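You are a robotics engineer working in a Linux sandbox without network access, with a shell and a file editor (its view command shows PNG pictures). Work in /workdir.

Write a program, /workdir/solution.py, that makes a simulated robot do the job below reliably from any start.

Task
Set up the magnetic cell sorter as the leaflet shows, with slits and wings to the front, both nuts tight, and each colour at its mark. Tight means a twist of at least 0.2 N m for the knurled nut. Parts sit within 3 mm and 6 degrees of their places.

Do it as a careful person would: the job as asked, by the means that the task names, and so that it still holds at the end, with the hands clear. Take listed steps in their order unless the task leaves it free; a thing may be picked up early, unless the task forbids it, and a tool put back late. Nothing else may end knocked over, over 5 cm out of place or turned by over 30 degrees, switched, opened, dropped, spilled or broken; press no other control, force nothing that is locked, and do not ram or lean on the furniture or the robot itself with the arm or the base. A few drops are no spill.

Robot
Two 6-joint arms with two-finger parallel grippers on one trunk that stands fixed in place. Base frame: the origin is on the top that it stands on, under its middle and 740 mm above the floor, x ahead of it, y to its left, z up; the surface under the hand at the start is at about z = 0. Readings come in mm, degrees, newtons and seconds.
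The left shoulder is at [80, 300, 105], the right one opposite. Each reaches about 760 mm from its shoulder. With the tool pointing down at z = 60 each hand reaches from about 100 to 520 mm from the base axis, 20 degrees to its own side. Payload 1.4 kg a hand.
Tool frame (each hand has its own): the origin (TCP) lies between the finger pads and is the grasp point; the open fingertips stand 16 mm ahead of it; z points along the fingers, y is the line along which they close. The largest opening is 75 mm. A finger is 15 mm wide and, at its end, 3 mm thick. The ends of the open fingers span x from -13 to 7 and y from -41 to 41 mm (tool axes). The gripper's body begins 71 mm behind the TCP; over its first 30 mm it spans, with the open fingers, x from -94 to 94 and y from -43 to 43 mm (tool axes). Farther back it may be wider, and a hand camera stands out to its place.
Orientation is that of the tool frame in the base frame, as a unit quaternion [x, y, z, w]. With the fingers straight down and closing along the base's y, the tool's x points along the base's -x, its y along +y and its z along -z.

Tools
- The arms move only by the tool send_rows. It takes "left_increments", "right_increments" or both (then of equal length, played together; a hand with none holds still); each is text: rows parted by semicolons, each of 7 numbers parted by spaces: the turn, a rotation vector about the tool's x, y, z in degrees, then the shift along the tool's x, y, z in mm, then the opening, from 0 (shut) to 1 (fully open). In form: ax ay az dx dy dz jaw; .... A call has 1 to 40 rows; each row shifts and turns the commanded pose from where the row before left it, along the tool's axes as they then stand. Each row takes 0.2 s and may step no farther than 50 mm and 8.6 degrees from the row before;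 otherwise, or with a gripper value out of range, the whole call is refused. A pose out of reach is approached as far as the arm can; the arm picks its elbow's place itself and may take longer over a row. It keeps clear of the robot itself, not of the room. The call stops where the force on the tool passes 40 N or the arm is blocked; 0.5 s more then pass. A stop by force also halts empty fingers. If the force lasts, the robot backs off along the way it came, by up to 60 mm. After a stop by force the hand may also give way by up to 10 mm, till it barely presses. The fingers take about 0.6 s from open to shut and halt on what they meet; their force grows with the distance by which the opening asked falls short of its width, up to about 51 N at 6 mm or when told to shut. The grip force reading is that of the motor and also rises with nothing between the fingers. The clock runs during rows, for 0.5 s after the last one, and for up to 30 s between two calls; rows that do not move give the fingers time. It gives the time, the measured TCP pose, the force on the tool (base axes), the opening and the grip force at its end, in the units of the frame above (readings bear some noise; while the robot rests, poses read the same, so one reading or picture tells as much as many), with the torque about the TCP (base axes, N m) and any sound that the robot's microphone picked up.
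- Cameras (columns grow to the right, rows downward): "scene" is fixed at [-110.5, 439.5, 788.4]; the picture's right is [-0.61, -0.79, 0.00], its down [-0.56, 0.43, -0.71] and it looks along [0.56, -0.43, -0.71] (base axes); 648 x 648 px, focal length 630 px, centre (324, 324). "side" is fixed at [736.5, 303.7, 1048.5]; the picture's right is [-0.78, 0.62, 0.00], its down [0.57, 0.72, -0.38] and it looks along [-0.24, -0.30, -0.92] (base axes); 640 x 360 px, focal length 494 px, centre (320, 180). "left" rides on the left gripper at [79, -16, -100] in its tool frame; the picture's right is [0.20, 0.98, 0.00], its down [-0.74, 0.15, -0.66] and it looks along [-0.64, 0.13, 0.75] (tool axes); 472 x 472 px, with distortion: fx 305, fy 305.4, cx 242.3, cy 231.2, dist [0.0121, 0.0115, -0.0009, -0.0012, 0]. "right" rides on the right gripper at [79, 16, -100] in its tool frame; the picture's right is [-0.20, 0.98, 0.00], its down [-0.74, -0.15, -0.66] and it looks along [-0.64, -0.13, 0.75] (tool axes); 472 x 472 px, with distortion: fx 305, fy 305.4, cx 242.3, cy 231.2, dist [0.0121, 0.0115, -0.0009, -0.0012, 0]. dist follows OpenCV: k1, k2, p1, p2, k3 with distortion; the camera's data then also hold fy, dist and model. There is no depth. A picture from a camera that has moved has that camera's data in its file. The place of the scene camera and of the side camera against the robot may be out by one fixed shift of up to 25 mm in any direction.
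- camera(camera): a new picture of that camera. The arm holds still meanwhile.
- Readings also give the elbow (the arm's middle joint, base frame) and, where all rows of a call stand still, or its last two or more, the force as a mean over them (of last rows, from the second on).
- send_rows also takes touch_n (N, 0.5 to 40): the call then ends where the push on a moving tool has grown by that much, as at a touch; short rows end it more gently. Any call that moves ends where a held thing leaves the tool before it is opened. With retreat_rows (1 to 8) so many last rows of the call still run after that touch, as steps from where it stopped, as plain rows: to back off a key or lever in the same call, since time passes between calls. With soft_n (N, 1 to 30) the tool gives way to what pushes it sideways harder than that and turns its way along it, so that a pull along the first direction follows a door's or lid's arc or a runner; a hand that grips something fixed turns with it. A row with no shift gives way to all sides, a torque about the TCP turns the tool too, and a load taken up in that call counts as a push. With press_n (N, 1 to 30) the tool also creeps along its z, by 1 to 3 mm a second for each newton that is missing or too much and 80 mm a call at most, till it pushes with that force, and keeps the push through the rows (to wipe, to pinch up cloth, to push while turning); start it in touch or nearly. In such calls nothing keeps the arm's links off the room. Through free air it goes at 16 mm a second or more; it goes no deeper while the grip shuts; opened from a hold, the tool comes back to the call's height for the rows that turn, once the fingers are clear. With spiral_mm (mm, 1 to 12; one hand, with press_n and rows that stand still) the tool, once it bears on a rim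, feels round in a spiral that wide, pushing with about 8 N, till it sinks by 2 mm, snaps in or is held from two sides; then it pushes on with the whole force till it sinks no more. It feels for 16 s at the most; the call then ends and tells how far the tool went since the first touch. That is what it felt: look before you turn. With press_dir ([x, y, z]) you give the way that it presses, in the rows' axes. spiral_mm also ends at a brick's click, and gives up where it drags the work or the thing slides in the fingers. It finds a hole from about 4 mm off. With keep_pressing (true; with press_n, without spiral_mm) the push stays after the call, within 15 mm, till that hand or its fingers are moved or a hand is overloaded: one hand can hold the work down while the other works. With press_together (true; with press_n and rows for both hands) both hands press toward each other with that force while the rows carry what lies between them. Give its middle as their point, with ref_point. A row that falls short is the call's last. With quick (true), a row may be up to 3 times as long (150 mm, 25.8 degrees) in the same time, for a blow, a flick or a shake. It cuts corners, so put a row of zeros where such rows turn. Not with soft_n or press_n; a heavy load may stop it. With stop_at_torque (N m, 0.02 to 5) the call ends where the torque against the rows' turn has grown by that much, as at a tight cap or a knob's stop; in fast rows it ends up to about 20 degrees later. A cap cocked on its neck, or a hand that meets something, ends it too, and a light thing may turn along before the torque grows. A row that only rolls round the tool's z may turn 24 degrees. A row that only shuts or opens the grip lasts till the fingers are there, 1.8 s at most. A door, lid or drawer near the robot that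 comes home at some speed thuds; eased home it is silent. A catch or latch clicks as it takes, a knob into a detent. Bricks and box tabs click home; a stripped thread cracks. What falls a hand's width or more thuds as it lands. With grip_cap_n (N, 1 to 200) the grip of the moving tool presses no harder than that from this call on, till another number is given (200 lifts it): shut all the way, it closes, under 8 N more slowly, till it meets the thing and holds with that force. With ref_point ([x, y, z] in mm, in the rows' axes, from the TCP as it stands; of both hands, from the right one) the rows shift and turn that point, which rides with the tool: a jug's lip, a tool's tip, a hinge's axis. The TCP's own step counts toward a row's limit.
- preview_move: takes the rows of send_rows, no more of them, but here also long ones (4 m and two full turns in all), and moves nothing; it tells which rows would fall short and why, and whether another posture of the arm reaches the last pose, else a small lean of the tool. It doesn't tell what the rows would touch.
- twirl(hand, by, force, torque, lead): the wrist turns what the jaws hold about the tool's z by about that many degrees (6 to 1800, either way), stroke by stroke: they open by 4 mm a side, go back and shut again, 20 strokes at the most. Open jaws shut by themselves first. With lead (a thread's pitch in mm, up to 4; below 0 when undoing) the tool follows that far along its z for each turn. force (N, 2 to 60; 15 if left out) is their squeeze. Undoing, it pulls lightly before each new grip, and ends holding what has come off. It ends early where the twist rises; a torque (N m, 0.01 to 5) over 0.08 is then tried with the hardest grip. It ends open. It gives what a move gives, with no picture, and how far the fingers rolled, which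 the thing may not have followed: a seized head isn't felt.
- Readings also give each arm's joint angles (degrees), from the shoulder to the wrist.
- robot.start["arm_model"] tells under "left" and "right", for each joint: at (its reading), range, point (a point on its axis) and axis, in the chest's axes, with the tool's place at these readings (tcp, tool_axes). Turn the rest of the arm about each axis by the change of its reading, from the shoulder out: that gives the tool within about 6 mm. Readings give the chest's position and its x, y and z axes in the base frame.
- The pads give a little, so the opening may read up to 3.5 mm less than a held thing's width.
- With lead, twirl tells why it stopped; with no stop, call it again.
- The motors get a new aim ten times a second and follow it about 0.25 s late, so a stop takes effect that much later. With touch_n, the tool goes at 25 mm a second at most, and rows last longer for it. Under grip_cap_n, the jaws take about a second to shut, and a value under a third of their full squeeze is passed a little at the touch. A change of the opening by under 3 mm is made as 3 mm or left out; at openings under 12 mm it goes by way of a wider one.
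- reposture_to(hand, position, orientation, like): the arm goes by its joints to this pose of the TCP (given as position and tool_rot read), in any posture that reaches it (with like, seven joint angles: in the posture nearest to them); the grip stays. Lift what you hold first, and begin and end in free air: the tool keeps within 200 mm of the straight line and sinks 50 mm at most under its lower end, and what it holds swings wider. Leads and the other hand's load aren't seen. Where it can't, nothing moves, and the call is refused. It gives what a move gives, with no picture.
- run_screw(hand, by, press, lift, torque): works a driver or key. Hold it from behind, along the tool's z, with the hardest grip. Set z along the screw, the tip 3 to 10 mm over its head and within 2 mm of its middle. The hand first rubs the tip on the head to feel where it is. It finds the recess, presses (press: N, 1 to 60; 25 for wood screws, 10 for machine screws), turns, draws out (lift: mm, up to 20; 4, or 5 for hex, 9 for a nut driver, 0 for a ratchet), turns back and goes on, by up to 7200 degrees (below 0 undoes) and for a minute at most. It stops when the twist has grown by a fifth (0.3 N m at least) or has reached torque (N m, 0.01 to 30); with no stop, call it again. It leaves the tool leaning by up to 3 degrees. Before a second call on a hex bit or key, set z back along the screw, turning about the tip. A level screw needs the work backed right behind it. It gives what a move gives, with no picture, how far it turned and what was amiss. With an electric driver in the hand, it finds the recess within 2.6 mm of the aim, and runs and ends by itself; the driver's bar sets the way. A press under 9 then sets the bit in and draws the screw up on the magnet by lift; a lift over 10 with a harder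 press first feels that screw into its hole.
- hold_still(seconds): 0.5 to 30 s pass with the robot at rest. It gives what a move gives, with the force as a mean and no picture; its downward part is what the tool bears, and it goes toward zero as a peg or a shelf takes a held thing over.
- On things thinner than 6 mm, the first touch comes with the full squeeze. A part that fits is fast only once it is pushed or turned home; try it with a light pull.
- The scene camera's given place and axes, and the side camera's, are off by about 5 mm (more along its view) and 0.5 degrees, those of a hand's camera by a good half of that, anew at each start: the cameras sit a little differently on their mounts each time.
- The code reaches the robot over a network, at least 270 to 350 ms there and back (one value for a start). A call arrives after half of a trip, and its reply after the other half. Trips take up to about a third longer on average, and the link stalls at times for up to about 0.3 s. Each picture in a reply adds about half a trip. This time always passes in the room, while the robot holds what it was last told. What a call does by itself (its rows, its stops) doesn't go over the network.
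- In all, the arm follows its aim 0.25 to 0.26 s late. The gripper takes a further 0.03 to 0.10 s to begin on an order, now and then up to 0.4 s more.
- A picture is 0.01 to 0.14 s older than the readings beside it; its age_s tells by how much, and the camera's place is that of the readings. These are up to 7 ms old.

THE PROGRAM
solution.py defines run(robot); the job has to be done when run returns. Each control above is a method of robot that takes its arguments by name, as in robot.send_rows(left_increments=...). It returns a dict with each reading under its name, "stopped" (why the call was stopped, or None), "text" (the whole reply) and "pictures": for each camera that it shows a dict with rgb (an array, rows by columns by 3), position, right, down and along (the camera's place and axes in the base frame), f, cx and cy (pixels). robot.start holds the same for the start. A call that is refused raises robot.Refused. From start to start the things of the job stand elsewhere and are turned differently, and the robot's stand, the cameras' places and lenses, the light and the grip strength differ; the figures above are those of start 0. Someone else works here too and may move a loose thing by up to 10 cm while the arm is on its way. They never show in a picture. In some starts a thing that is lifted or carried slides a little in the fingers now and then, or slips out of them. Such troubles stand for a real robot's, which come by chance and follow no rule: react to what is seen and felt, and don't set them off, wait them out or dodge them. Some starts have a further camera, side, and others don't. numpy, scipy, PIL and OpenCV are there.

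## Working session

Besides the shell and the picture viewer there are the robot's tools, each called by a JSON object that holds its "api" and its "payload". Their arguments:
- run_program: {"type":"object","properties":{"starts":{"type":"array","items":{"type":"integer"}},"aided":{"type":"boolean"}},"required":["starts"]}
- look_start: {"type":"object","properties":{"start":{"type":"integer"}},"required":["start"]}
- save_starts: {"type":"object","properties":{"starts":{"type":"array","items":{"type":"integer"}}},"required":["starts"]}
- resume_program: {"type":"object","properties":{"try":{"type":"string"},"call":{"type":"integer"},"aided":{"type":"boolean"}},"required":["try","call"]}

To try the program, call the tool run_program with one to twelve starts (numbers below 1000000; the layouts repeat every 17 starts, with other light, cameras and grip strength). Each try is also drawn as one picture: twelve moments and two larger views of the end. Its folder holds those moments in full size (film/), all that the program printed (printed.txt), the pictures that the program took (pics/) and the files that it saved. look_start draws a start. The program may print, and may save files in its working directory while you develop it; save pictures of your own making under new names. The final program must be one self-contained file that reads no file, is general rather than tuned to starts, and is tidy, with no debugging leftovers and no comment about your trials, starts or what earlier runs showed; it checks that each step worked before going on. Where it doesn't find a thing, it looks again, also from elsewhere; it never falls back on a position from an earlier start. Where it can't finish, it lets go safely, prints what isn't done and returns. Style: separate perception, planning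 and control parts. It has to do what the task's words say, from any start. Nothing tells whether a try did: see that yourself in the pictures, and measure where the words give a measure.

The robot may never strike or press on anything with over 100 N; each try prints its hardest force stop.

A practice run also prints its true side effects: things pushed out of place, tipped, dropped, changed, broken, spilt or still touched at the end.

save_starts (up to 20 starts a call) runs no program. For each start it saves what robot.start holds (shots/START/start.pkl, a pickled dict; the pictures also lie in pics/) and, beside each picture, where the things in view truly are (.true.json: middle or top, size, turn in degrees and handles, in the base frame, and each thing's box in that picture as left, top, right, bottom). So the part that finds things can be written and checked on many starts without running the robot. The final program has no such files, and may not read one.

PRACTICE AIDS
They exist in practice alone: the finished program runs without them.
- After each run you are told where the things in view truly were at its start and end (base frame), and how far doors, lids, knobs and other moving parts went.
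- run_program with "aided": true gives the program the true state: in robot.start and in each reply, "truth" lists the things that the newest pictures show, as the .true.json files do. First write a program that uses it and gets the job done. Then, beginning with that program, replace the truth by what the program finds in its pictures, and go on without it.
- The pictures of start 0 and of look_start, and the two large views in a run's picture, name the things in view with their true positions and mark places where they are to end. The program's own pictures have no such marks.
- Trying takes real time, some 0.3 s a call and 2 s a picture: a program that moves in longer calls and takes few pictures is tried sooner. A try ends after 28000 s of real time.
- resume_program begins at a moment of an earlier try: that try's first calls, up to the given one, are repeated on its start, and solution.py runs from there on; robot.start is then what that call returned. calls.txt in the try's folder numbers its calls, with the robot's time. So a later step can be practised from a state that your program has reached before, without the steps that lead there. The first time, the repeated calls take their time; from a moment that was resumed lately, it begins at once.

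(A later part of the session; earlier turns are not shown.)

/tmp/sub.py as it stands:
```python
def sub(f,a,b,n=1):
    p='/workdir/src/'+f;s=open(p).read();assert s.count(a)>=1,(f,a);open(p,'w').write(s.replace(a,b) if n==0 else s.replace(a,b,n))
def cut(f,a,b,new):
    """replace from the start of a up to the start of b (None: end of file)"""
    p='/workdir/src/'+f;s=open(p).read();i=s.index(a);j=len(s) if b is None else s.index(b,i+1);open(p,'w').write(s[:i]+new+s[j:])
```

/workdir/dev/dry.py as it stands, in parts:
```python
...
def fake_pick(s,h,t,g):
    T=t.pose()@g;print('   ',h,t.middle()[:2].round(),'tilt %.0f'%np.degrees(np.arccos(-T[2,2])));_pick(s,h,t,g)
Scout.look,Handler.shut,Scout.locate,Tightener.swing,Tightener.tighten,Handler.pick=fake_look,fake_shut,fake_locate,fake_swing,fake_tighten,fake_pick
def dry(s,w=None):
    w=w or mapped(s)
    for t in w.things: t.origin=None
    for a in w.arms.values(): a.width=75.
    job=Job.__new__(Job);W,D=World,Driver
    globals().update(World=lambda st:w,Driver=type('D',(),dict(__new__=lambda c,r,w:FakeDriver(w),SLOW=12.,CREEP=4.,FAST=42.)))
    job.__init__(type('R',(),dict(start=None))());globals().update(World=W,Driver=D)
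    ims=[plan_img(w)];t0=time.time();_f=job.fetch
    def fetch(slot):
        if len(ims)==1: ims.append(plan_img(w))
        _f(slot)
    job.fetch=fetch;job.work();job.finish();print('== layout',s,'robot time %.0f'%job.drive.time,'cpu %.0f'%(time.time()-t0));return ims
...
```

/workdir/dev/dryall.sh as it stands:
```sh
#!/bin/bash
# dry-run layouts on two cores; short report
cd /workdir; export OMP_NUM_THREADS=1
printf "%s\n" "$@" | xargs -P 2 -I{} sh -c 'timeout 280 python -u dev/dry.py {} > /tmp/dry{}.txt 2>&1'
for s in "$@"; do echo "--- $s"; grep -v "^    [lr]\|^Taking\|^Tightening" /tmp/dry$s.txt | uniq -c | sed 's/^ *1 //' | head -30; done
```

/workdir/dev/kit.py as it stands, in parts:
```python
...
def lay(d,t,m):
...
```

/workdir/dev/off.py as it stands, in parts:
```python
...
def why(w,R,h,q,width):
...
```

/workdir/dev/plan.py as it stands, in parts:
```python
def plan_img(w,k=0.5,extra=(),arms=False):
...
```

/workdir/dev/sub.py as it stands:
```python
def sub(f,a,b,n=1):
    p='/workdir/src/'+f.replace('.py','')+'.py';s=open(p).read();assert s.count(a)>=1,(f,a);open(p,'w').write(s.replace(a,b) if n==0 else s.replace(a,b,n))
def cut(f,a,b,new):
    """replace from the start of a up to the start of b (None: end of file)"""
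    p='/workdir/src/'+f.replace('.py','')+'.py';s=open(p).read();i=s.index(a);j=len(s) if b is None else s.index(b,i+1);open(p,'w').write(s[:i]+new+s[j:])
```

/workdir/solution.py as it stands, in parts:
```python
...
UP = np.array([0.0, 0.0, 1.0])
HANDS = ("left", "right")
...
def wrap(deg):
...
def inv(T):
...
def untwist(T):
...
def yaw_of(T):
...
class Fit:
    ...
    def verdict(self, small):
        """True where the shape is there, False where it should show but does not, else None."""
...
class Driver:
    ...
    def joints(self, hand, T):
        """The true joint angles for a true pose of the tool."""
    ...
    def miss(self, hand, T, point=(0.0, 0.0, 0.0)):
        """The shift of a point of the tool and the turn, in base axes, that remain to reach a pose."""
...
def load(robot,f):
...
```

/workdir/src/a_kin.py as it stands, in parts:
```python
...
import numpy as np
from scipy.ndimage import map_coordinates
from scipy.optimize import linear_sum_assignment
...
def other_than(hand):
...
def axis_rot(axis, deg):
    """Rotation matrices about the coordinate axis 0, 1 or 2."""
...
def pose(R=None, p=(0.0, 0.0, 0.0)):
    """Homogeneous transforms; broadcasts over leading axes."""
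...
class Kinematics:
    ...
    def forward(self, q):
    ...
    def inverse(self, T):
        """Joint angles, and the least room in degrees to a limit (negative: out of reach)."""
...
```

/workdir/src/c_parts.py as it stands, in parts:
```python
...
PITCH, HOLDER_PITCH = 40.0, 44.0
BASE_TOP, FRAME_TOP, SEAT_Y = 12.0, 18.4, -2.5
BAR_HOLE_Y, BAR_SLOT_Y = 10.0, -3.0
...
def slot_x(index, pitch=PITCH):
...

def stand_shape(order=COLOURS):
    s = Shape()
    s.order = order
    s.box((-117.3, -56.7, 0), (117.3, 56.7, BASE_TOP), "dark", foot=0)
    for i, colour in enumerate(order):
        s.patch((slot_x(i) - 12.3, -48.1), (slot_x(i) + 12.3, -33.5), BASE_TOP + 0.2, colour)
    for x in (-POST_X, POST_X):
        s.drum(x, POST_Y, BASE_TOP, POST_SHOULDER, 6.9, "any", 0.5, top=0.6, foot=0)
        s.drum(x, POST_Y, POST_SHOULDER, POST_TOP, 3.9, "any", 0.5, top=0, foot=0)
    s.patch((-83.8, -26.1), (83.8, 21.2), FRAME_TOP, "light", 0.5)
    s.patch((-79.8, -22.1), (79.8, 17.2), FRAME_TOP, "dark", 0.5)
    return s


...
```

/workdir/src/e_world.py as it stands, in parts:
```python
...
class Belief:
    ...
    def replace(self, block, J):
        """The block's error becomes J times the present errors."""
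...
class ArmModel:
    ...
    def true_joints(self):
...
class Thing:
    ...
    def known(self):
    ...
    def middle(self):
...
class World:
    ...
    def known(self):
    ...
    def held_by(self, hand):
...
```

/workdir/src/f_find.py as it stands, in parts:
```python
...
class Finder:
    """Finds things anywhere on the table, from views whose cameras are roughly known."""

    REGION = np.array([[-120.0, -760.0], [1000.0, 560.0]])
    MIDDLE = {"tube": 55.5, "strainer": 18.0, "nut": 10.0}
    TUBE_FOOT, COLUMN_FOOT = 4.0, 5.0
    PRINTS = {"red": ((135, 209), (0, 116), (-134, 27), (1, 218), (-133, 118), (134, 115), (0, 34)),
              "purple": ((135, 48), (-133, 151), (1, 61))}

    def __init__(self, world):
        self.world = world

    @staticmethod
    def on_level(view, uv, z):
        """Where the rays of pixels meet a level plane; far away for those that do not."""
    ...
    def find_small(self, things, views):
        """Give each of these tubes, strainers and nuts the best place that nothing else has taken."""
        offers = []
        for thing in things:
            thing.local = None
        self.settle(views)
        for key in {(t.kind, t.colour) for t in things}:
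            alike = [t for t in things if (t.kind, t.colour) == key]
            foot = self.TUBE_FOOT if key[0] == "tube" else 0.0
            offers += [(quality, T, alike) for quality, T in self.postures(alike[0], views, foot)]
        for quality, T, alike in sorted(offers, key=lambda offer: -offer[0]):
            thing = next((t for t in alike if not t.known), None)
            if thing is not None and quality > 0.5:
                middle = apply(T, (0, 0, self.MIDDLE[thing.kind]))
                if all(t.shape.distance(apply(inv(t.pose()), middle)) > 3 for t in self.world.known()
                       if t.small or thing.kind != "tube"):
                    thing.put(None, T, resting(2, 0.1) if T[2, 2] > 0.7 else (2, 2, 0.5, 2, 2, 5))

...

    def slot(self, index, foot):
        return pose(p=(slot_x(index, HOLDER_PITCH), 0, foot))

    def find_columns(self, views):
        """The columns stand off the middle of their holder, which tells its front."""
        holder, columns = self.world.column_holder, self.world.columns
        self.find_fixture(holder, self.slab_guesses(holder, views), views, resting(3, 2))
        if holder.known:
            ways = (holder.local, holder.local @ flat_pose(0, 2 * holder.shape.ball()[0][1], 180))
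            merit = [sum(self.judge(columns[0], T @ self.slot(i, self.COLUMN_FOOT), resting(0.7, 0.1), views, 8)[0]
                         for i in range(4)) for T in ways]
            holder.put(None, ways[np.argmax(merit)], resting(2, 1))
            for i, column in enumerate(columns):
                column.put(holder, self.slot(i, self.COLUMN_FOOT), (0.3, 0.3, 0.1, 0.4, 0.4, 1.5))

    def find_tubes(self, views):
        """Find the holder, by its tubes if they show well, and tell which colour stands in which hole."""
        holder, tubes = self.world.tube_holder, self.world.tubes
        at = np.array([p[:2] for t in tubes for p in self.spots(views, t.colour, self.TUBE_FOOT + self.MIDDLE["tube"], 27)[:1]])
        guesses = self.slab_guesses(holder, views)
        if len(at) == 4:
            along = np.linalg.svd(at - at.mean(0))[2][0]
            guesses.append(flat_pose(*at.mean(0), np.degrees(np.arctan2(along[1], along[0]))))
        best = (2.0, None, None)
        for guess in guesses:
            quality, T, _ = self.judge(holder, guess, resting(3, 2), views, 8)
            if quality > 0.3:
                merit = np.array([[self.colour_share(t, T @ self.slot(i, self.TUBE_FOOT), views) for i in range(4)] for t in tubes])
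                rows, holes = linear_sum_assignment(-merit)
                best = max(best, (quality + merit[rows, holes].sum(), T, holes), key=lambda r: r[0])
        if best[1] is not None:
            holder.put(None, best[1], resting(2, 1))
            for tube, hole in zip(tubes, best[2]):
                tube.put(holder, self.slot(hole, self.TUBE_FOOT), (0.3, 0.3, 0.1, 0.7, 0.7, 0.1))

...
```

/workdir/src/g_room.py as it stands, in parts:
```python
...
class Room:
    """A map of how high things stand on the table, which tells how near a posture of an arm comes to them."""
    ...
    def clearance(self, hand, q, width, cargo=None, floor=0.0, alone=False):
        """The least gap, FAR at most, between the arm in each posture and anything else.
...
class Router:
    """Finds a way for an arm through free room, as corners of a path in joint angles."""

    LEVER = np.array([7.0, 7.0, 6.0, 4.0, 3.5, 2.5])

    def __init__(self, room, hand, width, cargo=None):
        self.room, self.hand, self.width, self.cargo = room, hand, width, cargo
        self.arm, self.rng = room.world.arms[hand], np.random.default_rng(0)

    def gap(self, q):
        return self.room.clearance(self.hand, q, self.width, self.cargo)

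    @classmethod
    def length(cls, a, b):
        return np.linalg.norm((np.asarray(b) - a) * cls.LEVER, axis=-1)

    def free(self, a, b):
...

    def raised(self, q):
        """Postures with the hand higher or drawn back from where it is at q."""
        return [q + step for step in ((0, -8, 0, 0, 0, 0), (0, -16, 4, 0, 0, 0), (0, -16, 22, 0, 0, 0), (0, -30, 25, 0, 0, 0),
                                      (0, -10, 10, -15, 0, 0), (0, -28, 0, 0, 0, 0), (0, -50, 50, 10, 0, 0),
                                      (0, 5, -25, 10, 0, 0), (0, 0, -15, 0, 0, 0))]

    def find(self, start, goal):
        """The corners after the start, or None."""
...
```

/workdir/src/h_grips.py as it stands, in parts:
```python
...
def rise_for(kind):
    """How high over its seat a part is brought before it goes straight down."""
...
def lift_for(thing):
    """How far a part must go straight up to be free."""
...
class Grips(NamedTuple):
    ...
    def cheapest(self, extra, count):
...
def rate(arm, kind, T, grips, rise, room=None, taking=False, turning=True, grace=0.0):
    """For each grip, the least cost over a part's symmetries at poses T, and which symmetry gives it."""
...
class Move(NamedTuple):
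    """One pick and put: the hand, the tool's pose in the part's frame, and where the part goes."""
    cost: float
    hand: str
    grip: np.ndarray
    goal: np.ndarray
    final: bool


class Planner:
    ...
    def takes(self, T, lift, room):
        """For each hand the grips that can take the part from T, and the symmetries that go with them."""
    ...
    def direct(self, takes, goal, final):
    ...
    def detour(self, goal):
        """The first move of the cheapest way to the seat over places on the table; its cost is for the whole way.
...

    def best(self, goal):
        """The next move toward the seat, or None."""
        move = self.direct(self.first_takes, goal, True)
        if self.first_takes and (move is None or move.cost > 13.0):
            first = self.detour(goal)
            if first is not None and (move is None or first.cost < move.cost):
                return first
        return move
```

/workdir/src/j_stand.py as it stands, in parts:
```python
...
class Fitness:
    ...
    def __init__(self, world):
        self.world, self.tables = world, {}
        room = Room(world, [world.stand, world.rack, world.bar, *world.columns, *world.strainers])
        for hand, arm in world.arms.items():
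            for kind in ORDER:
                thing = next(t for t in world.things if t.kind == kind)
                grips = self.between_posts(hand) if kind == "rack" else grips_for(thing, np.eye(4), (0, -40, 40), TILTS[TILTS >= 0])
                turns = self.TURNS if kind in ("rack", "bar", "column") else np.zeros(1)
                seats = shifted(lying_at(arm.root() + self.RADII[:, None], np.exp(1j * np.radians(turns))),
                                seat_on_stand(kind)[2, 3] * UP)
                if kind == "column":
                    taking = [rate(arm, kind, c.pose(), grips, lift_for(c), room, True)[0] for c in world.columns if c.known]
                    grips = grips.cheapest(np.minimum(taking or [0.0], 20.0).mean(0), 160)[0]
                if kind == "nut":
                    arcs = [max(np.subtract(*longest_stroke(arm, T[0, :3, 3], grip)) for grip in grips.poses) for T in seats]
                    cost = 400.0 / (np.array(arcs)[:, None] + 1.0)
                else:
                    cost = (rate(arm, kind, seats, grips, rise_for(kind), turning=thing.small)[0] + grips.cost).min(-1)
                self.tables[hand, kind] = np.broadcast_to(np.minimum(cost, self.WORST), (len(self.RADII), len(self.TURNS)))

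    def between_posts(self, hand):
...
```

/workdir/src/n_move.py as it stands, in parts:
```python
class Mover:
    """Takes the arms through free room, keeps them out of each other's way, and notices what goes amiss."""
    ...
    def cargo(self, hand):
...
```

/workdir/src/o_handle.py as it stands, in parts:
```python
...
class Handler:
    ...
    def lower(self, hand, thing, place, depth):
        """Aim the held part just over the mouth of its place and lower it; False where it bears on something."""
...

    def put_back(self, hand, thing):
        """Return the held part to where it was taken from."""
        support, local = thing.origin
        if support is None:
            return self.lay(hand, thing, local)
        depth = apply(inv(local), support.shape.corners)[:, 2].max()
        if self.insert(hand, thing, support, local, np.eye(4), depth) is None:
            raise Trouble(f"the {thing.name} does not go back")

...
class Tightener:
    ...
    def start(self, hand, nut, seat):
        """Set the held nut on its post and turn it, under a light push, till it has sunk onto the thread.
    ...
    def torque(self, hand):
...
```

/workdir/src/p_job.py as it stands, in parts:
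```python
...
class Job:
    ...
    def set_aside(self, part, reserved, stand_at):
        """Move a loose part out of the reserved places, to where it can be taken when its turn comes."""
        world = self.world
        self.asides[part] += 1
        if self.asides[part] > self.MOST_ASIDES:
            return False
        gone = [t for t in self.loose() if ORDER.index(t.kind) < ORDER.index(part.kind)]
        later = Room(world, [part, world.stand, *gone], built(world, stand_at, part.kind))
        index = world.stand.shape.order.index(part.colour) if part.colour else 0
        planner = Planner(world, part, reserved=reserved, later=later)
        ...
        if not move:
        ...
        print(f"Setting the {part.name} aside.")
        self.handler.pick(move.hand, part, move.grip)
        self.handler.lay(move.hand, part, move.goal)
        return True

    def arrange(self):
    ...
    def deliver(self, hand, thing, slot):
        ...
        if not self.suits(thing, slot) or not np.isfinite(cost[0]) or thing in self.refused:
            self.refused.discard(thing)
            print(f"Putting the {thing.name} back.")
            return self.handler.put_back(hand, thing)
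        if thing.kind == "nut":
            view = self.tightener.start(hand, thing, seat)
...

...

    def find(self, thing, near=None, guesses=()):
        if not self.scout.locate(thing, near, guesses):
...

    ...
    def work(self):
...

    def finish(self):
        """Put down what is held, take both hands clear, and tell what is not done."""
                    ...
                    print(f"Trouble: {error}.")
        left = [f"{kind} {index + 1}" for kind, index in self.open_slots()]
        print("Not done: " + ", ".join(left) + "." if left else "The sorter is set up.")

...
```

```bash
cd /workdir && python - <<'E' && echo edited
exec(open('/workdir/dev/sub.py').read())
sub('j_stand','''                    taking = [rate(arm, kind, c.pose(), grips, lift_for(c), room, True)[0] for c in world.columns if c.known]
                    grips = grips.cheapest(np.minimum(taking or [0.0], 20.0).mean(0), 160)[0]
''','''                    taking = np.array([rate(arm, kind, c.pose(), grips, lift_for(c), room, True)[0]
                                       for c in world.columns if c.known] or [0.0])
                    grips = grips.cheapest(np.minimum(taking, taking.min(0) + 4.0).mean(0), 160)[0]
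''')
sub('j_stand','''                self.tables[hand, kind] = np.broadcast_to(np.minimum(cost, self.WORST), (len(self.RADII), len(self.TURNS)))
''','''                cost = np.broadcast_to(np.minimum(cost, self.WORST), (len(self.RADII), len(self.TURNS)))
                self.tables[hand, kind] = 0.7 * cost + 0.3 * maximum_filter(cost, 3, mode=("nearest", "wrap"))
''')
sub('a_kin','import map_coordinates','import map_coordinates, maximum_filter')
sub('c_parts','''def stand_shape(''','''def holder_slot(kind, index):
    """Where a tube or a column stands in its holder."""
    return pose(p=(slot_x(index, HOLDER_PITCH), 0, HOLDER_FLOOR[kind]))


def stand_shape(''')
sub('c_parts','''BASE_TOP, FRAME_TOP''','''HOLDER_FLOOR = {"tube": 4.0, "column": 5.0}
BASE_TOP, FRAME_TOP''')
sub('f_find','''    TUBE_FOOT, COLUMN_FOOT = 4.0, 5.0
''','')
sub('f_find','''    def slot(self, index, foot):
        return pose(p=(slot_x(index, HOLDER_PITCH), 0, foot))

''','')
sub('f_find','self.slot(i, self.COLUMN_FOOT)','holder_slot("column", i)',0)
sub('f_find','self.slot(i, self.TUBE_FOOT)','holder_slot("tube", i)',0)
sub('f_find','self.slot(hole, self.TUBE_FOOT)','holder_slot("tube", hole)',0)
sub('f_find','foot = self.TUBE_FOOT if key[0] == "tube" else 0.0','foot = HOLDER_FLOOR.get(key[0], 0.0)')
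sub('f_find','self.TUBE_FOOT + self','HOLDER_FLOOR["tube"] + self')
sub('h_grips','''    """One pick and put: the hand, the tool's pose in the part's frame, and where the part goes."""
    cost: float
    hand: str
    grip: np.ndarray
    goal: np.ndarray
    final: bool
''','''    """One pick and put: the hand, the tool's pose in the part's frame, and where the part goes, on which support."""
    cost: float
    hand: str
    grip: np.ndarray
    goal: np.ndarray
    final: bool
    support: Thing = None
''')
sub('h_grips','''    def best(self, goal):
        """The next move toward the seat, or None."""
        move = self.direct(self.first_takes, goal, True)
        if self.first_takes and (move is None or move.cost > 13.0):
            first = self.detour(goal)
''','''    def by_holder(self, goal):
        """A move to a free slot of the part's holder from which it can go to its seat; its cost is for both."""
        holder, moves = self.world.column_holder if self.kind == "column" else self.world.tube_holder, []
        taken = [t.local[0, 3] for t in self.world.known() if t.parent is holder]
        for slot in [holder_slot(self.kind, i) for i in range(4 if holder.known else 0)]:
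            if all(abs(x - slot[0, 3]) > 10.0 for x in taken):
                first = self.direct(self.first_takes, holder.pose() @ slot, True)
                second = first and self.direct(self.takes(first.goal, rise_for(self.kind), self.now), goal, True)
                if second:
                    moves.append(Move(first.cost / 2 + second.cost + self.DETOUR, first.hand, first.grip, slot, False, holder))
        return min(moves, key=lambda m: m.cost, default=None)

    def best(self, goal):
        """The next move toward the seat, or None."""
        move = self.direct(self.first_takes, goal, True)
        if self.first_takes and (move is None or move.cost > 13.0):
            first = (self.kind in HOLDER_FLOOR and self.by_holder(goal)) or self.detour(goal)
''')
sub('o_handle','''    def put_back(self, hand, thing):
        """Return the held part to where it was taken from."""
        support, local = thing.origin
        if support is None:''','''    def put_down(self, hand, thing, support, local):
        """Put the held part on the table or into a holder."""
        if support is None:''')
sub('o_handle','''does not go back")''','''does not go into its holder")''')
sub('p_job','''            self.handler.lay(move.hand, part, move.goal)

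    def deliver''','''            self.handler.put_down(move.hand, part, move.support, move.goal)

    def deliver''')
sub('p_job','return self.handler.put_back(hand, thing)','return self.handler.put_down(hand, thing, *thing.origin)')
cut('p_job','    def finish(self):','        left = [','''    def stow(self, hand):
        thing = self.world.held_by(hand)
        if thing is not None:
            self.handler.put_down(hand, thing, *thing.origin)

    def finish(self):
        """Put down what is held, take both hands clear, and tell what is not done."""
        for hand, action in product(HANDS, (self.stow, self.mover.rest)):
            try:
                action(hand)
            except (Trouble, self.drive.robot.Refused) as error:
                print(f"Trouble: {error}.")
''')
sub('p_job','''            self.refused.discard(thing)
            print(f"Putting the {thing.name} back.")
            return self.handler.put_down(hand, thing, *thing.origin)
''','''            self.refused.discard(thing)
            print(f"Putting the {thing.name} back.")
            return self.stow(hand)
''')
E
sed -i 's/np.arccos(-T\[2,2\])/np.arccos(np.clip(-T[2,2],-1,1))/' dev/dry.py
dev/dryall.sh 3 9 10; grep -B3 -A3 "free way" /tmp/dry10.txt
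```

```text
edited
--- 3
Drawing the bar nearer.
Drawing the nut nearer.
Setting the orange strainer aside.
      2 Moving the stand.
Laying the rack down for another grip.
      8 Trouble: there is no free way.
Giving up: there is no free way.
Not done: rack 1, tube 4, tube 3, tube 2, tube 1, bar 1, nut 2, nut 1, column 4, column 3, column 2, column 1, strainer 4, strainer 3, strainer 2, strainer 1.
== layout 3 robot time 200 cpu 41
--- 9
Moving the stand.
   stroke right 136.0 tilt 40
   stroke left 136.0 tilt 35
      3 Laying the column down for another grip.
The sorter is set up.
== layout 9 robot time 981 cpu 17
--- 10
Drawing the nut nearer.
Setting the rack aside.
      3 Moving the stand.
Laying the bar down for another grip.
Trouble: there is no free way.
   stroke right 128.0 tilt 47
   stroke left 136.0 tilt 40
Laying the orange strainer down for another grip.
The sorter is set up.
== layout 10 robot time 1064 cpu 27
    right [ 628. -143.] tilt 30
Taking the bar.
    left [ 290. -260.] tilt 40
Trouble: there is no free way.
Taking the nut.
    right [616. -62.] tilt 40
Tightening the nut.
```

```bash
cd /workdir && python - <<'E'
s=open('dev/dry.py').read()
s=s.replace("def dry(s,w=None):","""_travel=Mover.travel
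def fake_travel(s,h,q):
    ok=_travel(s,h,q)
    if not ok:
        w=s.world;R=Room(w);a=w.arms[h];wd=max(a.width,s.drive.opening[h]);c=s.cargo(h)
        print('   no way',h,a.true_joints().round(),q.round(),'other',w.arms[other_than(h)].q.round(),'gaps %.1f %.1f'%(R.clearance(h,a.true_joints(),wd,c),R.clearance(h,q,wd,c)),'\\n     from',why(w,R,h,a.true_joints(),wd),'\\n     to',why(w,R,h,q,wd))
        cv2.imwrite('/tmp/noway.png',plan_img(w))
    return ok
Mover.travel=fake_travel
def dry(s,w=None):""")
open('dev/dry.py','w').write(s)
E
dev/dryall.sh 3 10 >/dev/null; grep -m4 -B2 -A2 "no way" /tmp/dry3.txt | head -24;  grep -m4 -B2 -A2 "no way" /tmp/dry10.txt | head -20
```

```text
Taking the rack.
    right [ 200. -230.] tilt 10
   no way right [ 28. -20. 137.  72.  95. -32.] [ 22.  20.  98.  71.  95. -35.] other [  0. -16.  81.  83.  90.  -1.] gaps 8.8 6.0 
     from hand 29.0 at [-87. -52. -90.]/[ 263. -225.  139.] limb 20.0 floor 49.5 other 429.4 own 8.8 fence 11.7 
     to hand 9.0 at [  6.  19. -12.]/[ 322. -222.   79.] limb 16.3 floor 49.5 other 430.3 own 111.1 fence 89.7
   no way right [ 28. -20. 137.  72.  95. -32.] [ 22.  20.  98.  71.  95. -35.] other [  0. -16.  81.  83.  90.  -1.] gaps 8.8 6.0 
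     from hand 29.0 at [-87. -52. -90.]/[ 263. -225.  139.] limb 20.0 floor 49.5 other 429.4 own 8.8 fence 11.7 
     to hand 9.0 at [  6.  19. -12.]/[ 322. -222.   79.] limb 16.3 floor 49.5 other 430.3 own 111.1 fence 89.7
Trouble: there is no free way.
   no way right [ 27. -22. 127.  84.  95. -32.] [ 22.  20.  98.  71.  95. -35.] other [  0. -16.  81.  83.  90.  -1.] gaps 5.5 6.0 
     from hand 29.0 at [-87. -52. -90.]/[ 263. -225.  189.] limb 20.0 floor 99.5 other 434.3 own 16.7 fence 5.5 
     to hand 9.0 at [  6.  19. -12.]/[ 322. -222.   79.] limb 16.3 floor 49.5 other 430.3 own 111.1 fence 89.7
   no way right [ 27. -22. 127.  84.  95. -32.] [ 22.  20.  98.  71.  95. -35.] other [  0. -16.  81.  83.  90.  -1.] gaps 5.5 6.0 
     from hand 29.0 at [-87. -52. -90.]/[ 263. -225.  189.] limb 20.0 floor 99.5 other 434.3 own 16.7 fence 5.5 
     to hand 9.0 at [  6.  19. -12.]/[ 322. -222.   79.] limb 16.3 floor 49.5 other 430.3 own 111.1 fence 89.7
Taking the bar.
    left [ 290. -260.] tilt 40
   no way left [ 71.  58.  42.  46. 109.  25.] [38. 18. 77. 46. 84. -7.] other [  0. -16.  79.  80.  89.   0.] gaps 3.4 9.5 
     from hand 29.0 at [-87. -51. -90.]/[ 261. -302.  172.] limb 20.0 floor 31.3 other 63.8 own 258.9 fence 86.7 
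     to hand 29.0 at [-87. -51. -90.]/[386. -40. 311.] limb 20.0 floor 170.2 other 337.7 own 200.2 fence 94.9
   no way left [ 71.  58.  42.  46. 109.  25.] [38. 18. 77. 46. 84. -7.] other [  0. -16.  79.  80.  89.   0.] gaps 3.4 9.5 
     from hand 29.0 at [-87. -51. -90.]/[ 261. -302.  172.] limb 20.0 floor 31.3 other 63.8 own 258.9 fence 86.7 
     to hand 29.0 at [-87. -51. -90.]/[386. -40. 311.] limb 20.0 floor 170.2 other 337.7 own 200.2 fence 94.9
```

```bash
cd /workdir && python - <<'E' && dev/dryall.sh 3 10 && dev/dryall.sh 3 >/dev/null
exec(open('/workdir/dev/sub.py').read())
cut('g_room','    def raised(self, q):','    def find(','''    def raised(self, q):
        """Postures with the hand higher or drawn back from where it is at q."""
        T = self.arm.kin.forward(q)
        up = pose(T[:3, :3] @ axis_rot(1, self.UPWARD[:, 0]), T[:3, 3] + self.UPWARD[:, 1:] * UP)
        return [*(q + self.BACKWARD), *self.arm.kin.inverse(up)[0]]

''')
sub('g_room','''    LEVER = np.array([7.0, 7.0, 6.0, 4.0, 3.5, 2.5])
''','''    LEVER = np.array([7.0, 7.0, 6.0, 4.0, 3.5, 2.5])
    BACKWARD = np.array([(0, -8, 0, 0, 0, 0), (0, -16, 4, 0, 0, 0), (0, -16, 22, 0, 0, 0), (0, -30, 25, 0, 0, 0),
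                         (0, -10, 10, -15, 0, 0), (0, -28, 0, 0, 0, 0), (0, -50, 50, 10, 0, 0), (0, 5, -25, 10, 0, 0),
                         (0, 0, -15, 0, 0, 0)], float)
    UPWARD = np.array([(0, 30), (0, 70), (0, 120), (-15, 70), (-20, 140), (-35, 190)], float)
''')
E
```

```text
--- 3
Drawing the bar nearer.
Drawing the nut nearer.
Setting the orange strainer aside.
      2 Moving the stand.
Laying the rack down for another grip.
Laying the bar down for another grip.
   stroke right 136.0 tilt 47
   stroke right 128.0 tilt 25
The sorter is set up.
== layout 3 robot time 1021 cpu 32
--- 10
Drawing the nut nearer.
Setting the rack aside.
      3 Moving the stand.
Laying the bar down for another grip.
   no way left [ 71.  58.  42.  46. 109.  25.] [38. 18. 77. 46. 84. -7.] other [  0. -16.  79.  80.  89.   0.] gaps 3.4 9.5 
     from hand 29.0 at [-87. -51. -90.]/[ 261. -302.  172.] limb 20.0 floor 31.3 other 63.8 own 258.9 fence 86.7 
     to hand 29.0 at [-87. -51. -90.]/[386. -40. 311.] limb 20.0 floor 170.2 other 337.7 own 200.2 fence 94.9
   no way left [ 71.  58.  42.  46. 109.  25.] [38. 18. 77. 46. 84. -7.] other [  0. -16.  79.  80.  89.   0.] gaps 3.4 9.5 
     from hand 29.0 at [-87. -51. -90.]/[ 261. -302.  172.] limb 20.0 floor 31.3 other 63.8 own 258.9 fence 86.7 
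     to hand 29.0 at [-87. -51. -90.]/[386. -40. 311.] limb 20.0 floor 170.2 other 337.7 own 200.2 fence 94.9
Trouble: there is no free way.
   stroke right 128.0 tilt 47
   stroke left 136.0 tilt 40
Laying the orange strainer down for another grip.
The sorter is set up.
== layout 10 robot time 1061 cpu 28
```

View /tmp/dry3.png

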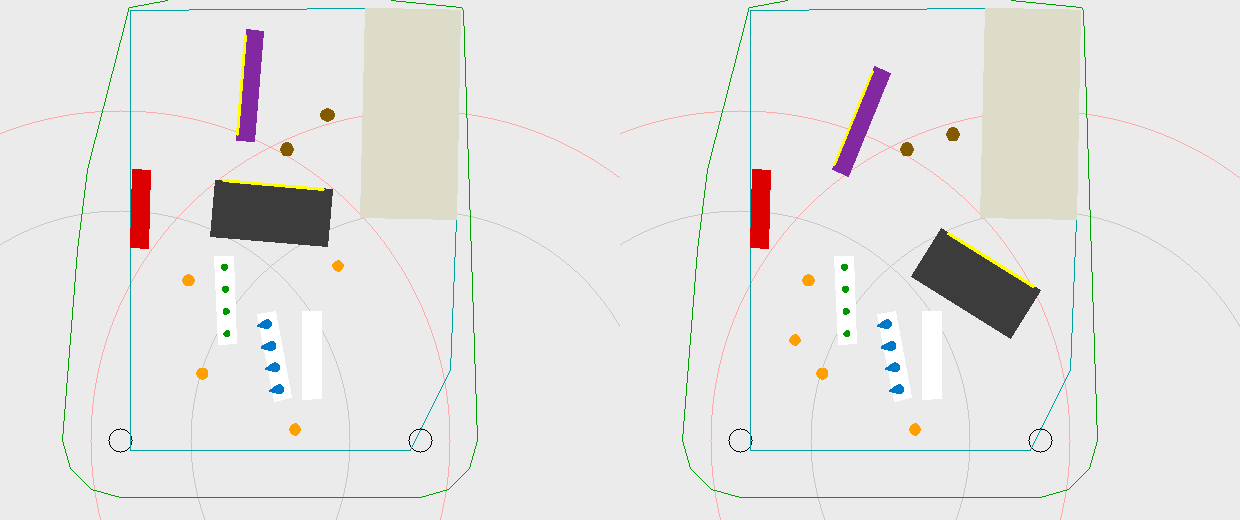

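```bash
cd /workdir && grep -n "class U_" -B12 -A16 dev/kit.py | head -60; head -5 runs/019_start13/calls.txt; ls runs | tail -3; cat dev/common.py | head -30; python - <<'E'
import json,glob
f=sorted(glob.glob('/workdir/shots/0/pics/*scene*.true.json'))
print(f, open(f[0]).read()[:900] if f else '')
E
```

```text
12-        for p in P:
13-            d.follow(h,[p]);d.learn_sag(h);V.append(d.picture(h))
14-        d.follow(h,[[q0,-15,80,85,90,0]])
15-    Finder(w).build(V)
16-    for h,a in w.arms.items():
17-        q=a.kin.inverse(read_pose(d.reply,h))[0];a.moved(q,a.side);a.width=75.
18-    return w,d
19-def save(d,name):
20-    r,rep=d.robot,d.reply;d.robot=None;d.reply={k:v for k,v in rep.items() if k!='pictures'}
21-    pickle.dump(d,open(name+'.pkl','wb'),) if 0 else open(name+'.pkl','wb').write(dumps(d));d.robot=r;print('saved',name,'t',rep['time_s'])
22-class P_(pickle.Pickler):
23-    def persistent_id(s,o): return o.__name__ if isinstance(o,type) and globals().get(o.__name__) is o else None
24:class U_(pickle.Unpickler):
25-    def persistent_load(s,n): return globals()[n]
26-def dumps(o):
27-    import io;b=io.BytesIO();P_(b).dump(o);return b.getvalue()
28-def load(robot,f):
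29-    d=U_(open('/workdir/runs/'+f+'.pkl','rb')).load();d.robot=robot;w=d.world
30-    if not hasattr(d,'force'): d.force={h:(np.zeros(3),np.zeros(3)) for h in HANDS}
31-    if not hasattr(w,'table'): w.table=np.vstack([[(x,y,0) for x in(20,100) for y in(-395,395)]]+[apply(t.pose(),t.shape.corners) for t in w.known()])
32-    return w,d
33-def go(d,h,T,cargo=None):
34-    w=d.world;a=w.arms[h];q=d.joints(h,T) if np.ndim(T)==2 else np.array(T,float)
35-    way=Router(Room(w),h,max(a.width,d.opening[h]),cargo).find(a.true_joints(),q)
36-    if way is None or a.kin.room(q)<0: raise Trouble('no way %s %s'%(q,Room(w).clearance(h,q,a.width,cargo)))
37-    why=d.follow(h,way);d.learn_sag(h)
38-    if why: print('STOP',why)
39-def look(d,h,things=None):
40-    w=d.world;v=d.picture(h);w.recall(v);w.sight_fingers(v);r=w.observe(v,things or w.things);return v,{t.name:x for t,x in r.items() if x is not None}
1 2.5 s send_rows
2 3.6 s reposture_to
3 7.3 s send_rows
4 8.4 s reposture_to
5 8.8 s camera
017_start13
018_start13
019_start13
import sys,pickle,json,os,glob
for f in sorted(glob.glob('/workdir/src/[a-y]_*.py')): exec(compile(open(f).read(),f,'exec'))
import time
np.set_printoptions(precision=2,suppress=True,linewidth=200)
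sys.path.insert(0,'/workdir/dev')
from mont import mont
from zoom import zoom
from layouts import things as true_things
def reading(r,h): return pose(Rot.from_quat(r[h+'_tool_rot']).as_matrix(), r[h+'_position'])
FLAT=lambda s,a:(s,s,0.1,0.05,0.05,a)
def load_run(run):
    """world + views replayed from a Dev log"""
    L=pickle.load(open(f'/workdir/runs/{run}/log.pkl','rb'))
    if isinstance(L,list) or 'start' not in L:
        L=dict(L) if isinstance(L,dict) else dict(log=L); L['start']=pickle.load(open(f"/workdir/shots/{run.split('start')[1]}/start.pkl",'rb'))
    w=World(L['start']);V=[w.view(n,d) for n,d in L['start']['pictures'].items()];k=0
    for e in L['log']:
        for h,T,r in (L['moves'][k:e['nmove']] if 'nmove' in e else [(h,None,e['state']) for h in HANDS]):
            a=w.arms[h];q=a.kin.inverse(read_pose(r,h))[0];a.moved(q,a.side_after([q]));a.width=r[h+'_gripper_width']
        k=e.get('nmove',0);V.append(w.view(e['cam'],e['pic']))
    return w,V
def truth_init(w,s,sig=0.6):
    T=json.load(open(glob.glob(f'/workdir/shots/{s}/pics/*scene.true.json')[0]))['things']
    pool={'sorter stand':[w.stand],'collecting rack':[w.rack],'magnet bar':[w.bar],'collecting tube':list(w.tubes),'separation column':list(w.columns),'cell strainer':list(w.strainers),'knurled nut':list(w.nuts)}
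    for t in T:
        o=pool[t['name']].pop(0)
        if t['tilt']: continue
        P=flat_pose(*t['centre'][:2],t['yaw'],t['foot_top_z'][0])
        if o.kind=='column': P=P@pose(p=(0,5,0))
        o.put(None,P,(sig,sig,0.3 if o.kind in('tube','column') else .05,.05,.05,.4))
['/workdir/shots/0/pics/000_scene.true.json'] {"time_s": 0.0, "things": [{"name": "sorter stand", "centre": [425.0, 128.0, 77.0], "size": [236.0, 115.0, 154.0], "yaw": -73.0, "tilt": 0, "foot_top_z": [0.0, 154.0], "box": [213, 294, 346, 419]}, {"name": "collecting rack", "centre": [677.0, 92.0, 18.0], "size": [158.0, 38.0, 36.0], "yaw": -120.0, "tilt": 0, "foot_top_z": [0.0, 36.0], "box": [190, 283, 258, 310]}, {"name": "magnet bar", "centre": [551.0, -29.0, 15.0], "size": [224.0, 36.0, 30.0], "yaw": 91.0, "tilt": 0, "foot_top_z": [0.0, 30.0], "box": [263, 276, 362, 345]}, {"name": "collecting tube", "centre": [166.0, 109.0, 42.0], "size": [12.0, 12.0, 75.0], "yaw": 172.0, "tilt": 0, "foot_top_z": [4.0, 79.0], "box": [389, 482, 401, 510]}, {"name": "separation column", "centre": [242.0, 34.0, 52.0], "size": [17.0, 27.0, 93.0], "yaw": -163.0, "tilt": 0, "foot_top_z": [5.0, 98.0], "box": [391, 402, 410, 446]}, {"name": "cell strainer"
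```

```bash
cd /workdir && df -h . | tail -1; du -sh runs shots; ls runs/019_start13 runs/019_start13/pics | head -20; cat > dev/overlay.py <<'E'


# ================= development overlay (not part of the program) =================
import pickle, io, zlib, builtins, traceback, time as _time, os
class P_(pickle.Pickler):
    def persistent_id(s,o):
        if isinstance(o,Tap): return 'TAP'
        return o.__name__ if isinstance(o,type) and globals().get(o.__name__) is o else None
class U_(pickle.Unpickler):
    def persistent_load(s,n): return globals()[n]
def dumps(o):
    b=io.BytesIO();P_(b).dump(o);return zlib.compress(b.getvalue(),1)
def loads(f): return U_(io.BytesIO(zlib.decompress(open(f,'rb').read()))).load()
TAP=None
class Tap:
    def __init__(s,robot,record=True):
        s.robot,s.start,s.Refused,s.n,s.t,s.truth=robot,robot.start,robot.Refused,0,robot.start['time_s'],None
        s.log=open('log.txt' if record else os.devnull,'w',buffering=1);s.rec=open('replies.pkl' if record else os.devnull,'wb');s.keep('start',{},robot.start)
    def keep(s,name,kw,r):
        if 'pictures' in r: r=dict(r,pictures={c:dict(p,rgb=cv2.imencode('.png',np.asarray(p['rgb']))[1] if name=='start' else None) for c,p in r['pictures'].items()})
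        pickle.dump((name,kw,r),s.rec);s.rec.flush()
    def __getattr__(s,name):
        def call(**kw):
            try: r=getattr(s.robot,name)(**kw)
            except s.Refused as e: s.keep(name,kw,{'refused':str(e)});s.n+=1;note('REFUSED',name,e);raise
            s.n+=1;s.t=r.get('time_s',s.t);s.keep(name,kw,r)
            if r.get('truth'): s.truth=r['truth']
            if r.get('stopped') or 'out of reach' in r.get('text',''): note('STOP',r.get('stopped') or 'out of reach')
            if 'sound' in r.get('text','').lower(): note('SOUND',[l for l in r['text'].split('\n') if 'sound' in l.lower()])
            return r
        return call
def note(*a): builtins.print('[%d %.0fs]'%(TAP.n,TAP.t),*a,file=TAP.log)
def print(*a):
    note('>>',*a)
    if not str(a[0]).startswith(('Taking','Tight','Laying','Drawing','Moving','Setting')): builtins.print('[%d]'%TAP.n,*a)
def _f(v,n=1): return '('+' '.join('%.*f'%(n,x) for x in np.ravel(v))+')'
NAMES={'stand':'sorter stand','rack':'collecting rack','bar':'magnet bar','tube':'collecting tube','column':'separation column','strainer':'cell strainer','nut':'knurled nut'}
def versus(t):
    T=TAP.truth;T=T['things'] if isinstance(T,dict) else T
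    c=[x for x in T or () if x['name']==NAMES.get(t.kind)]
    if not c or not t.known: return ''
    m=t.middle();x=min(c,key=lambda x:np.linalg.norm(m-x['centre']))
    return 'err%s'%_f(m-x['centre'],0)+('' if t.kind in('tube','nut','strainer') else ' yaw %.0f'%wrap(yaw_of(t.pose())-x['yaw']))+(' TILT %d'%x['tilt'] if x['tilt']>3 else '')
def wrapm(cls,name,before=None,after=None):
    f=getattr(cls,name)
    def g(s,*a,**k):
        if before: before(s,*a,**k)
        r=f(s,*a,**k)
        if after: after(s,r,*a,**k)
        return r
    setattr(cls,name,g)
def _look(s,v,cam):
    w=s.world;h=[t for t in w.things if t.parent in w.arms.values()] or [t for t in [JOB.handler.touched] if t]
    note('  look',cam,'seen',sum(x is True for x in v.verdict.values()),'missed',[t.name for t,x in v.verdict.items() if x is False],'|',*['%s %s %s'%(t.name,v.verdict.get(t),versus(t)) for t in h+[w.stand]*(w.stand not in h)],*[_f(t.local[:3,3]) for t in h if t.known and (t.held or t.kind=='nut')])
wrapm(Scout,'look',after=_look)
def _tilt(T): return np.degrees(np.arccos(np.clip(-T[2,2],-1,1)))
wrapm(Handler,'grasp',before=lambda s,h,t,g,*a,**k:note(' grasp',h,t.name,_f(t.middle(),0),'tilt %.0f'%_tilt(t.pose()@g),'grip',_f(g[:3,3],0),'q',_f(s.drive.joints(h,t.pose()@g),0)))
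wrapm(Handler,'shut',after=lambda s,r,h,w,f:note('  shut %.1f'%s.world.arms[h].width))
wrapm(Handler,'lay',before=lambda s,h,t,p:note(' lay',t.name,_f(p[:2,3],0),'yaw %.0f'%yaw_of(p)))
wrapm(Handler,'lower',after=lambda s,r,h,t,p,d:note('  lower',r,_f(untwist(inv(p)@t.pose())),'F',_f(s.drive.reply[h+'_wrist_force'],0),'q',_f(s.world.arms[h].q,0)))
wrapm(Handler,'tow',before=lambda s,t:note(' tow',t.hand,t.post,_f(t.track[0][:2,3],0),'%.0f'%yaw_of(t.track[0]),'->',_f(t.track[-1][:2,3],0),'%.0f'%yaw_of(t.track[-1])))
wrapm(Handler,'drag',after=lambda s,r,h,T:note('  drag miss',_f(s.drive.miss(h,T[-1])),'F',_f(s.drive.reply[h+'_wrist_force'],0)))
wrapm(Handler,'rake',before=lambda s,t,p:note(' rake',p.hand,t.name,'gripped' if p.gripped else 'tip','tilt %.0f'%_tilt(p.tools[0]),_f(p.track[0][:2,3],0),'%.0f'%yaw_of(p.track[0]),'->',_f(p.track[-1][:2,3],0),'%.0f'%yaw_of(p.track[-1])))
wrapm(Driver,'settle',after=lambda s,r,h,T,point=(0,0,0),*a,**k:None if r else note('  unsettled',_f(s.miss(h,T,point))))
wrapm(Scout,'locate',after=lambda s,r,t,*a:note(' locate',t.name,r,*((_f(t.pose()[:3,3],0),'yaw %.0f up %.2f'%(yaw_of(t.pose()),t.pose()[2,2]),versus(t)) if t.known else ())))
wrapm(Tightener,'wrench',after=lambda s,r,h,*a:note('  wrench',r,'%.2f'%s.torque(h)))
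wrapm(Mover,'travel',after=lambda s,r,h,q:None if r else note('  no way',h,_f(s.world.arms[h].q,0),_f(q,0)))
def _survey(s,r):
    note('survey: unknown',[t.name for t in s.world.things if not t.known],*['%s %s'%(t.name,versus(t)) for t in (s.world.stand,s.world.rack,s.world.bar)],'lying',[t.name for t in s.world.known() if t.pose()[2,2]<.7])
wrapm(Scout,'survey',after=_survey)
def _save(s,*a):
    if TAP.record and TAP.n!=getattr(s,'saved',None):
        s.saved=TAP.n;s.drive.reply={k:v for k,v in s.drive.reply.items() if k!='pictures'};open('st%d.pkl'%TAP.n,'wb').write(dumps(s))
wrapm(Job,'step',before=_save)
_Job_init=Job.__init__
def _init(s,robot):
    global JOB
    JOB=s;_Job_init(s,robot)
Job.__init__=_init
_run=run
def run(robot,record=True):
    global TAP,JOB
    TAP=Tap(robot,record);TAP.record=record;t0=_time.process_time()
    try:
        if robot.start['time_s']>0:
            f=open('/workdir/dev/resume.txt').read().split();JOB=loads(f[0]);TAP.n=JOB.saved;JOB.drive.robot=TAP;open('resumed.txt','w').write(f[0]) if record else 0
            JOB.MOST_STEPS=int(f[1]) if len(f)>1 else 160
            JOB.work()
            if len(f)<2: JOB.finish()
        else: _run(TAP)
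    except Exception:
        if not record: raise
        note(traceback.format_exc());builtins.print(traceback.format_exc()[-700:])
    builtins.print('calls',TAP.n,'time %.0f cpu %.0f'%(TAP.t,_time.process_time()-t0))
E
cat > dev/build.sh <<'E'
#!/bin/bash
cd /workdir; cat src/[a-z]_*.py > solution.py; [ "$1" = final ] || cat dev/overlay.py >> solution.py; python -c "import ast;ast.parse(open('solution.py').read())" && echo built
E
chmod +x dev/build.sh; dev/build.sh
```

```text
/dev/vda        252G  2.9G   79G   4% /
677M	runs
79M	shots
runs/019_start13:
all.pkl
calls.txt
cols.pkl
film
film.png
hblue.png
hgreen.png
horange.png
hyellow.png
pics
printed.txt
rblue.png
rgreen.png
rorange.png
ryellow.png
solution.py

runs/019_start13/pics:
505_left.json
built
```

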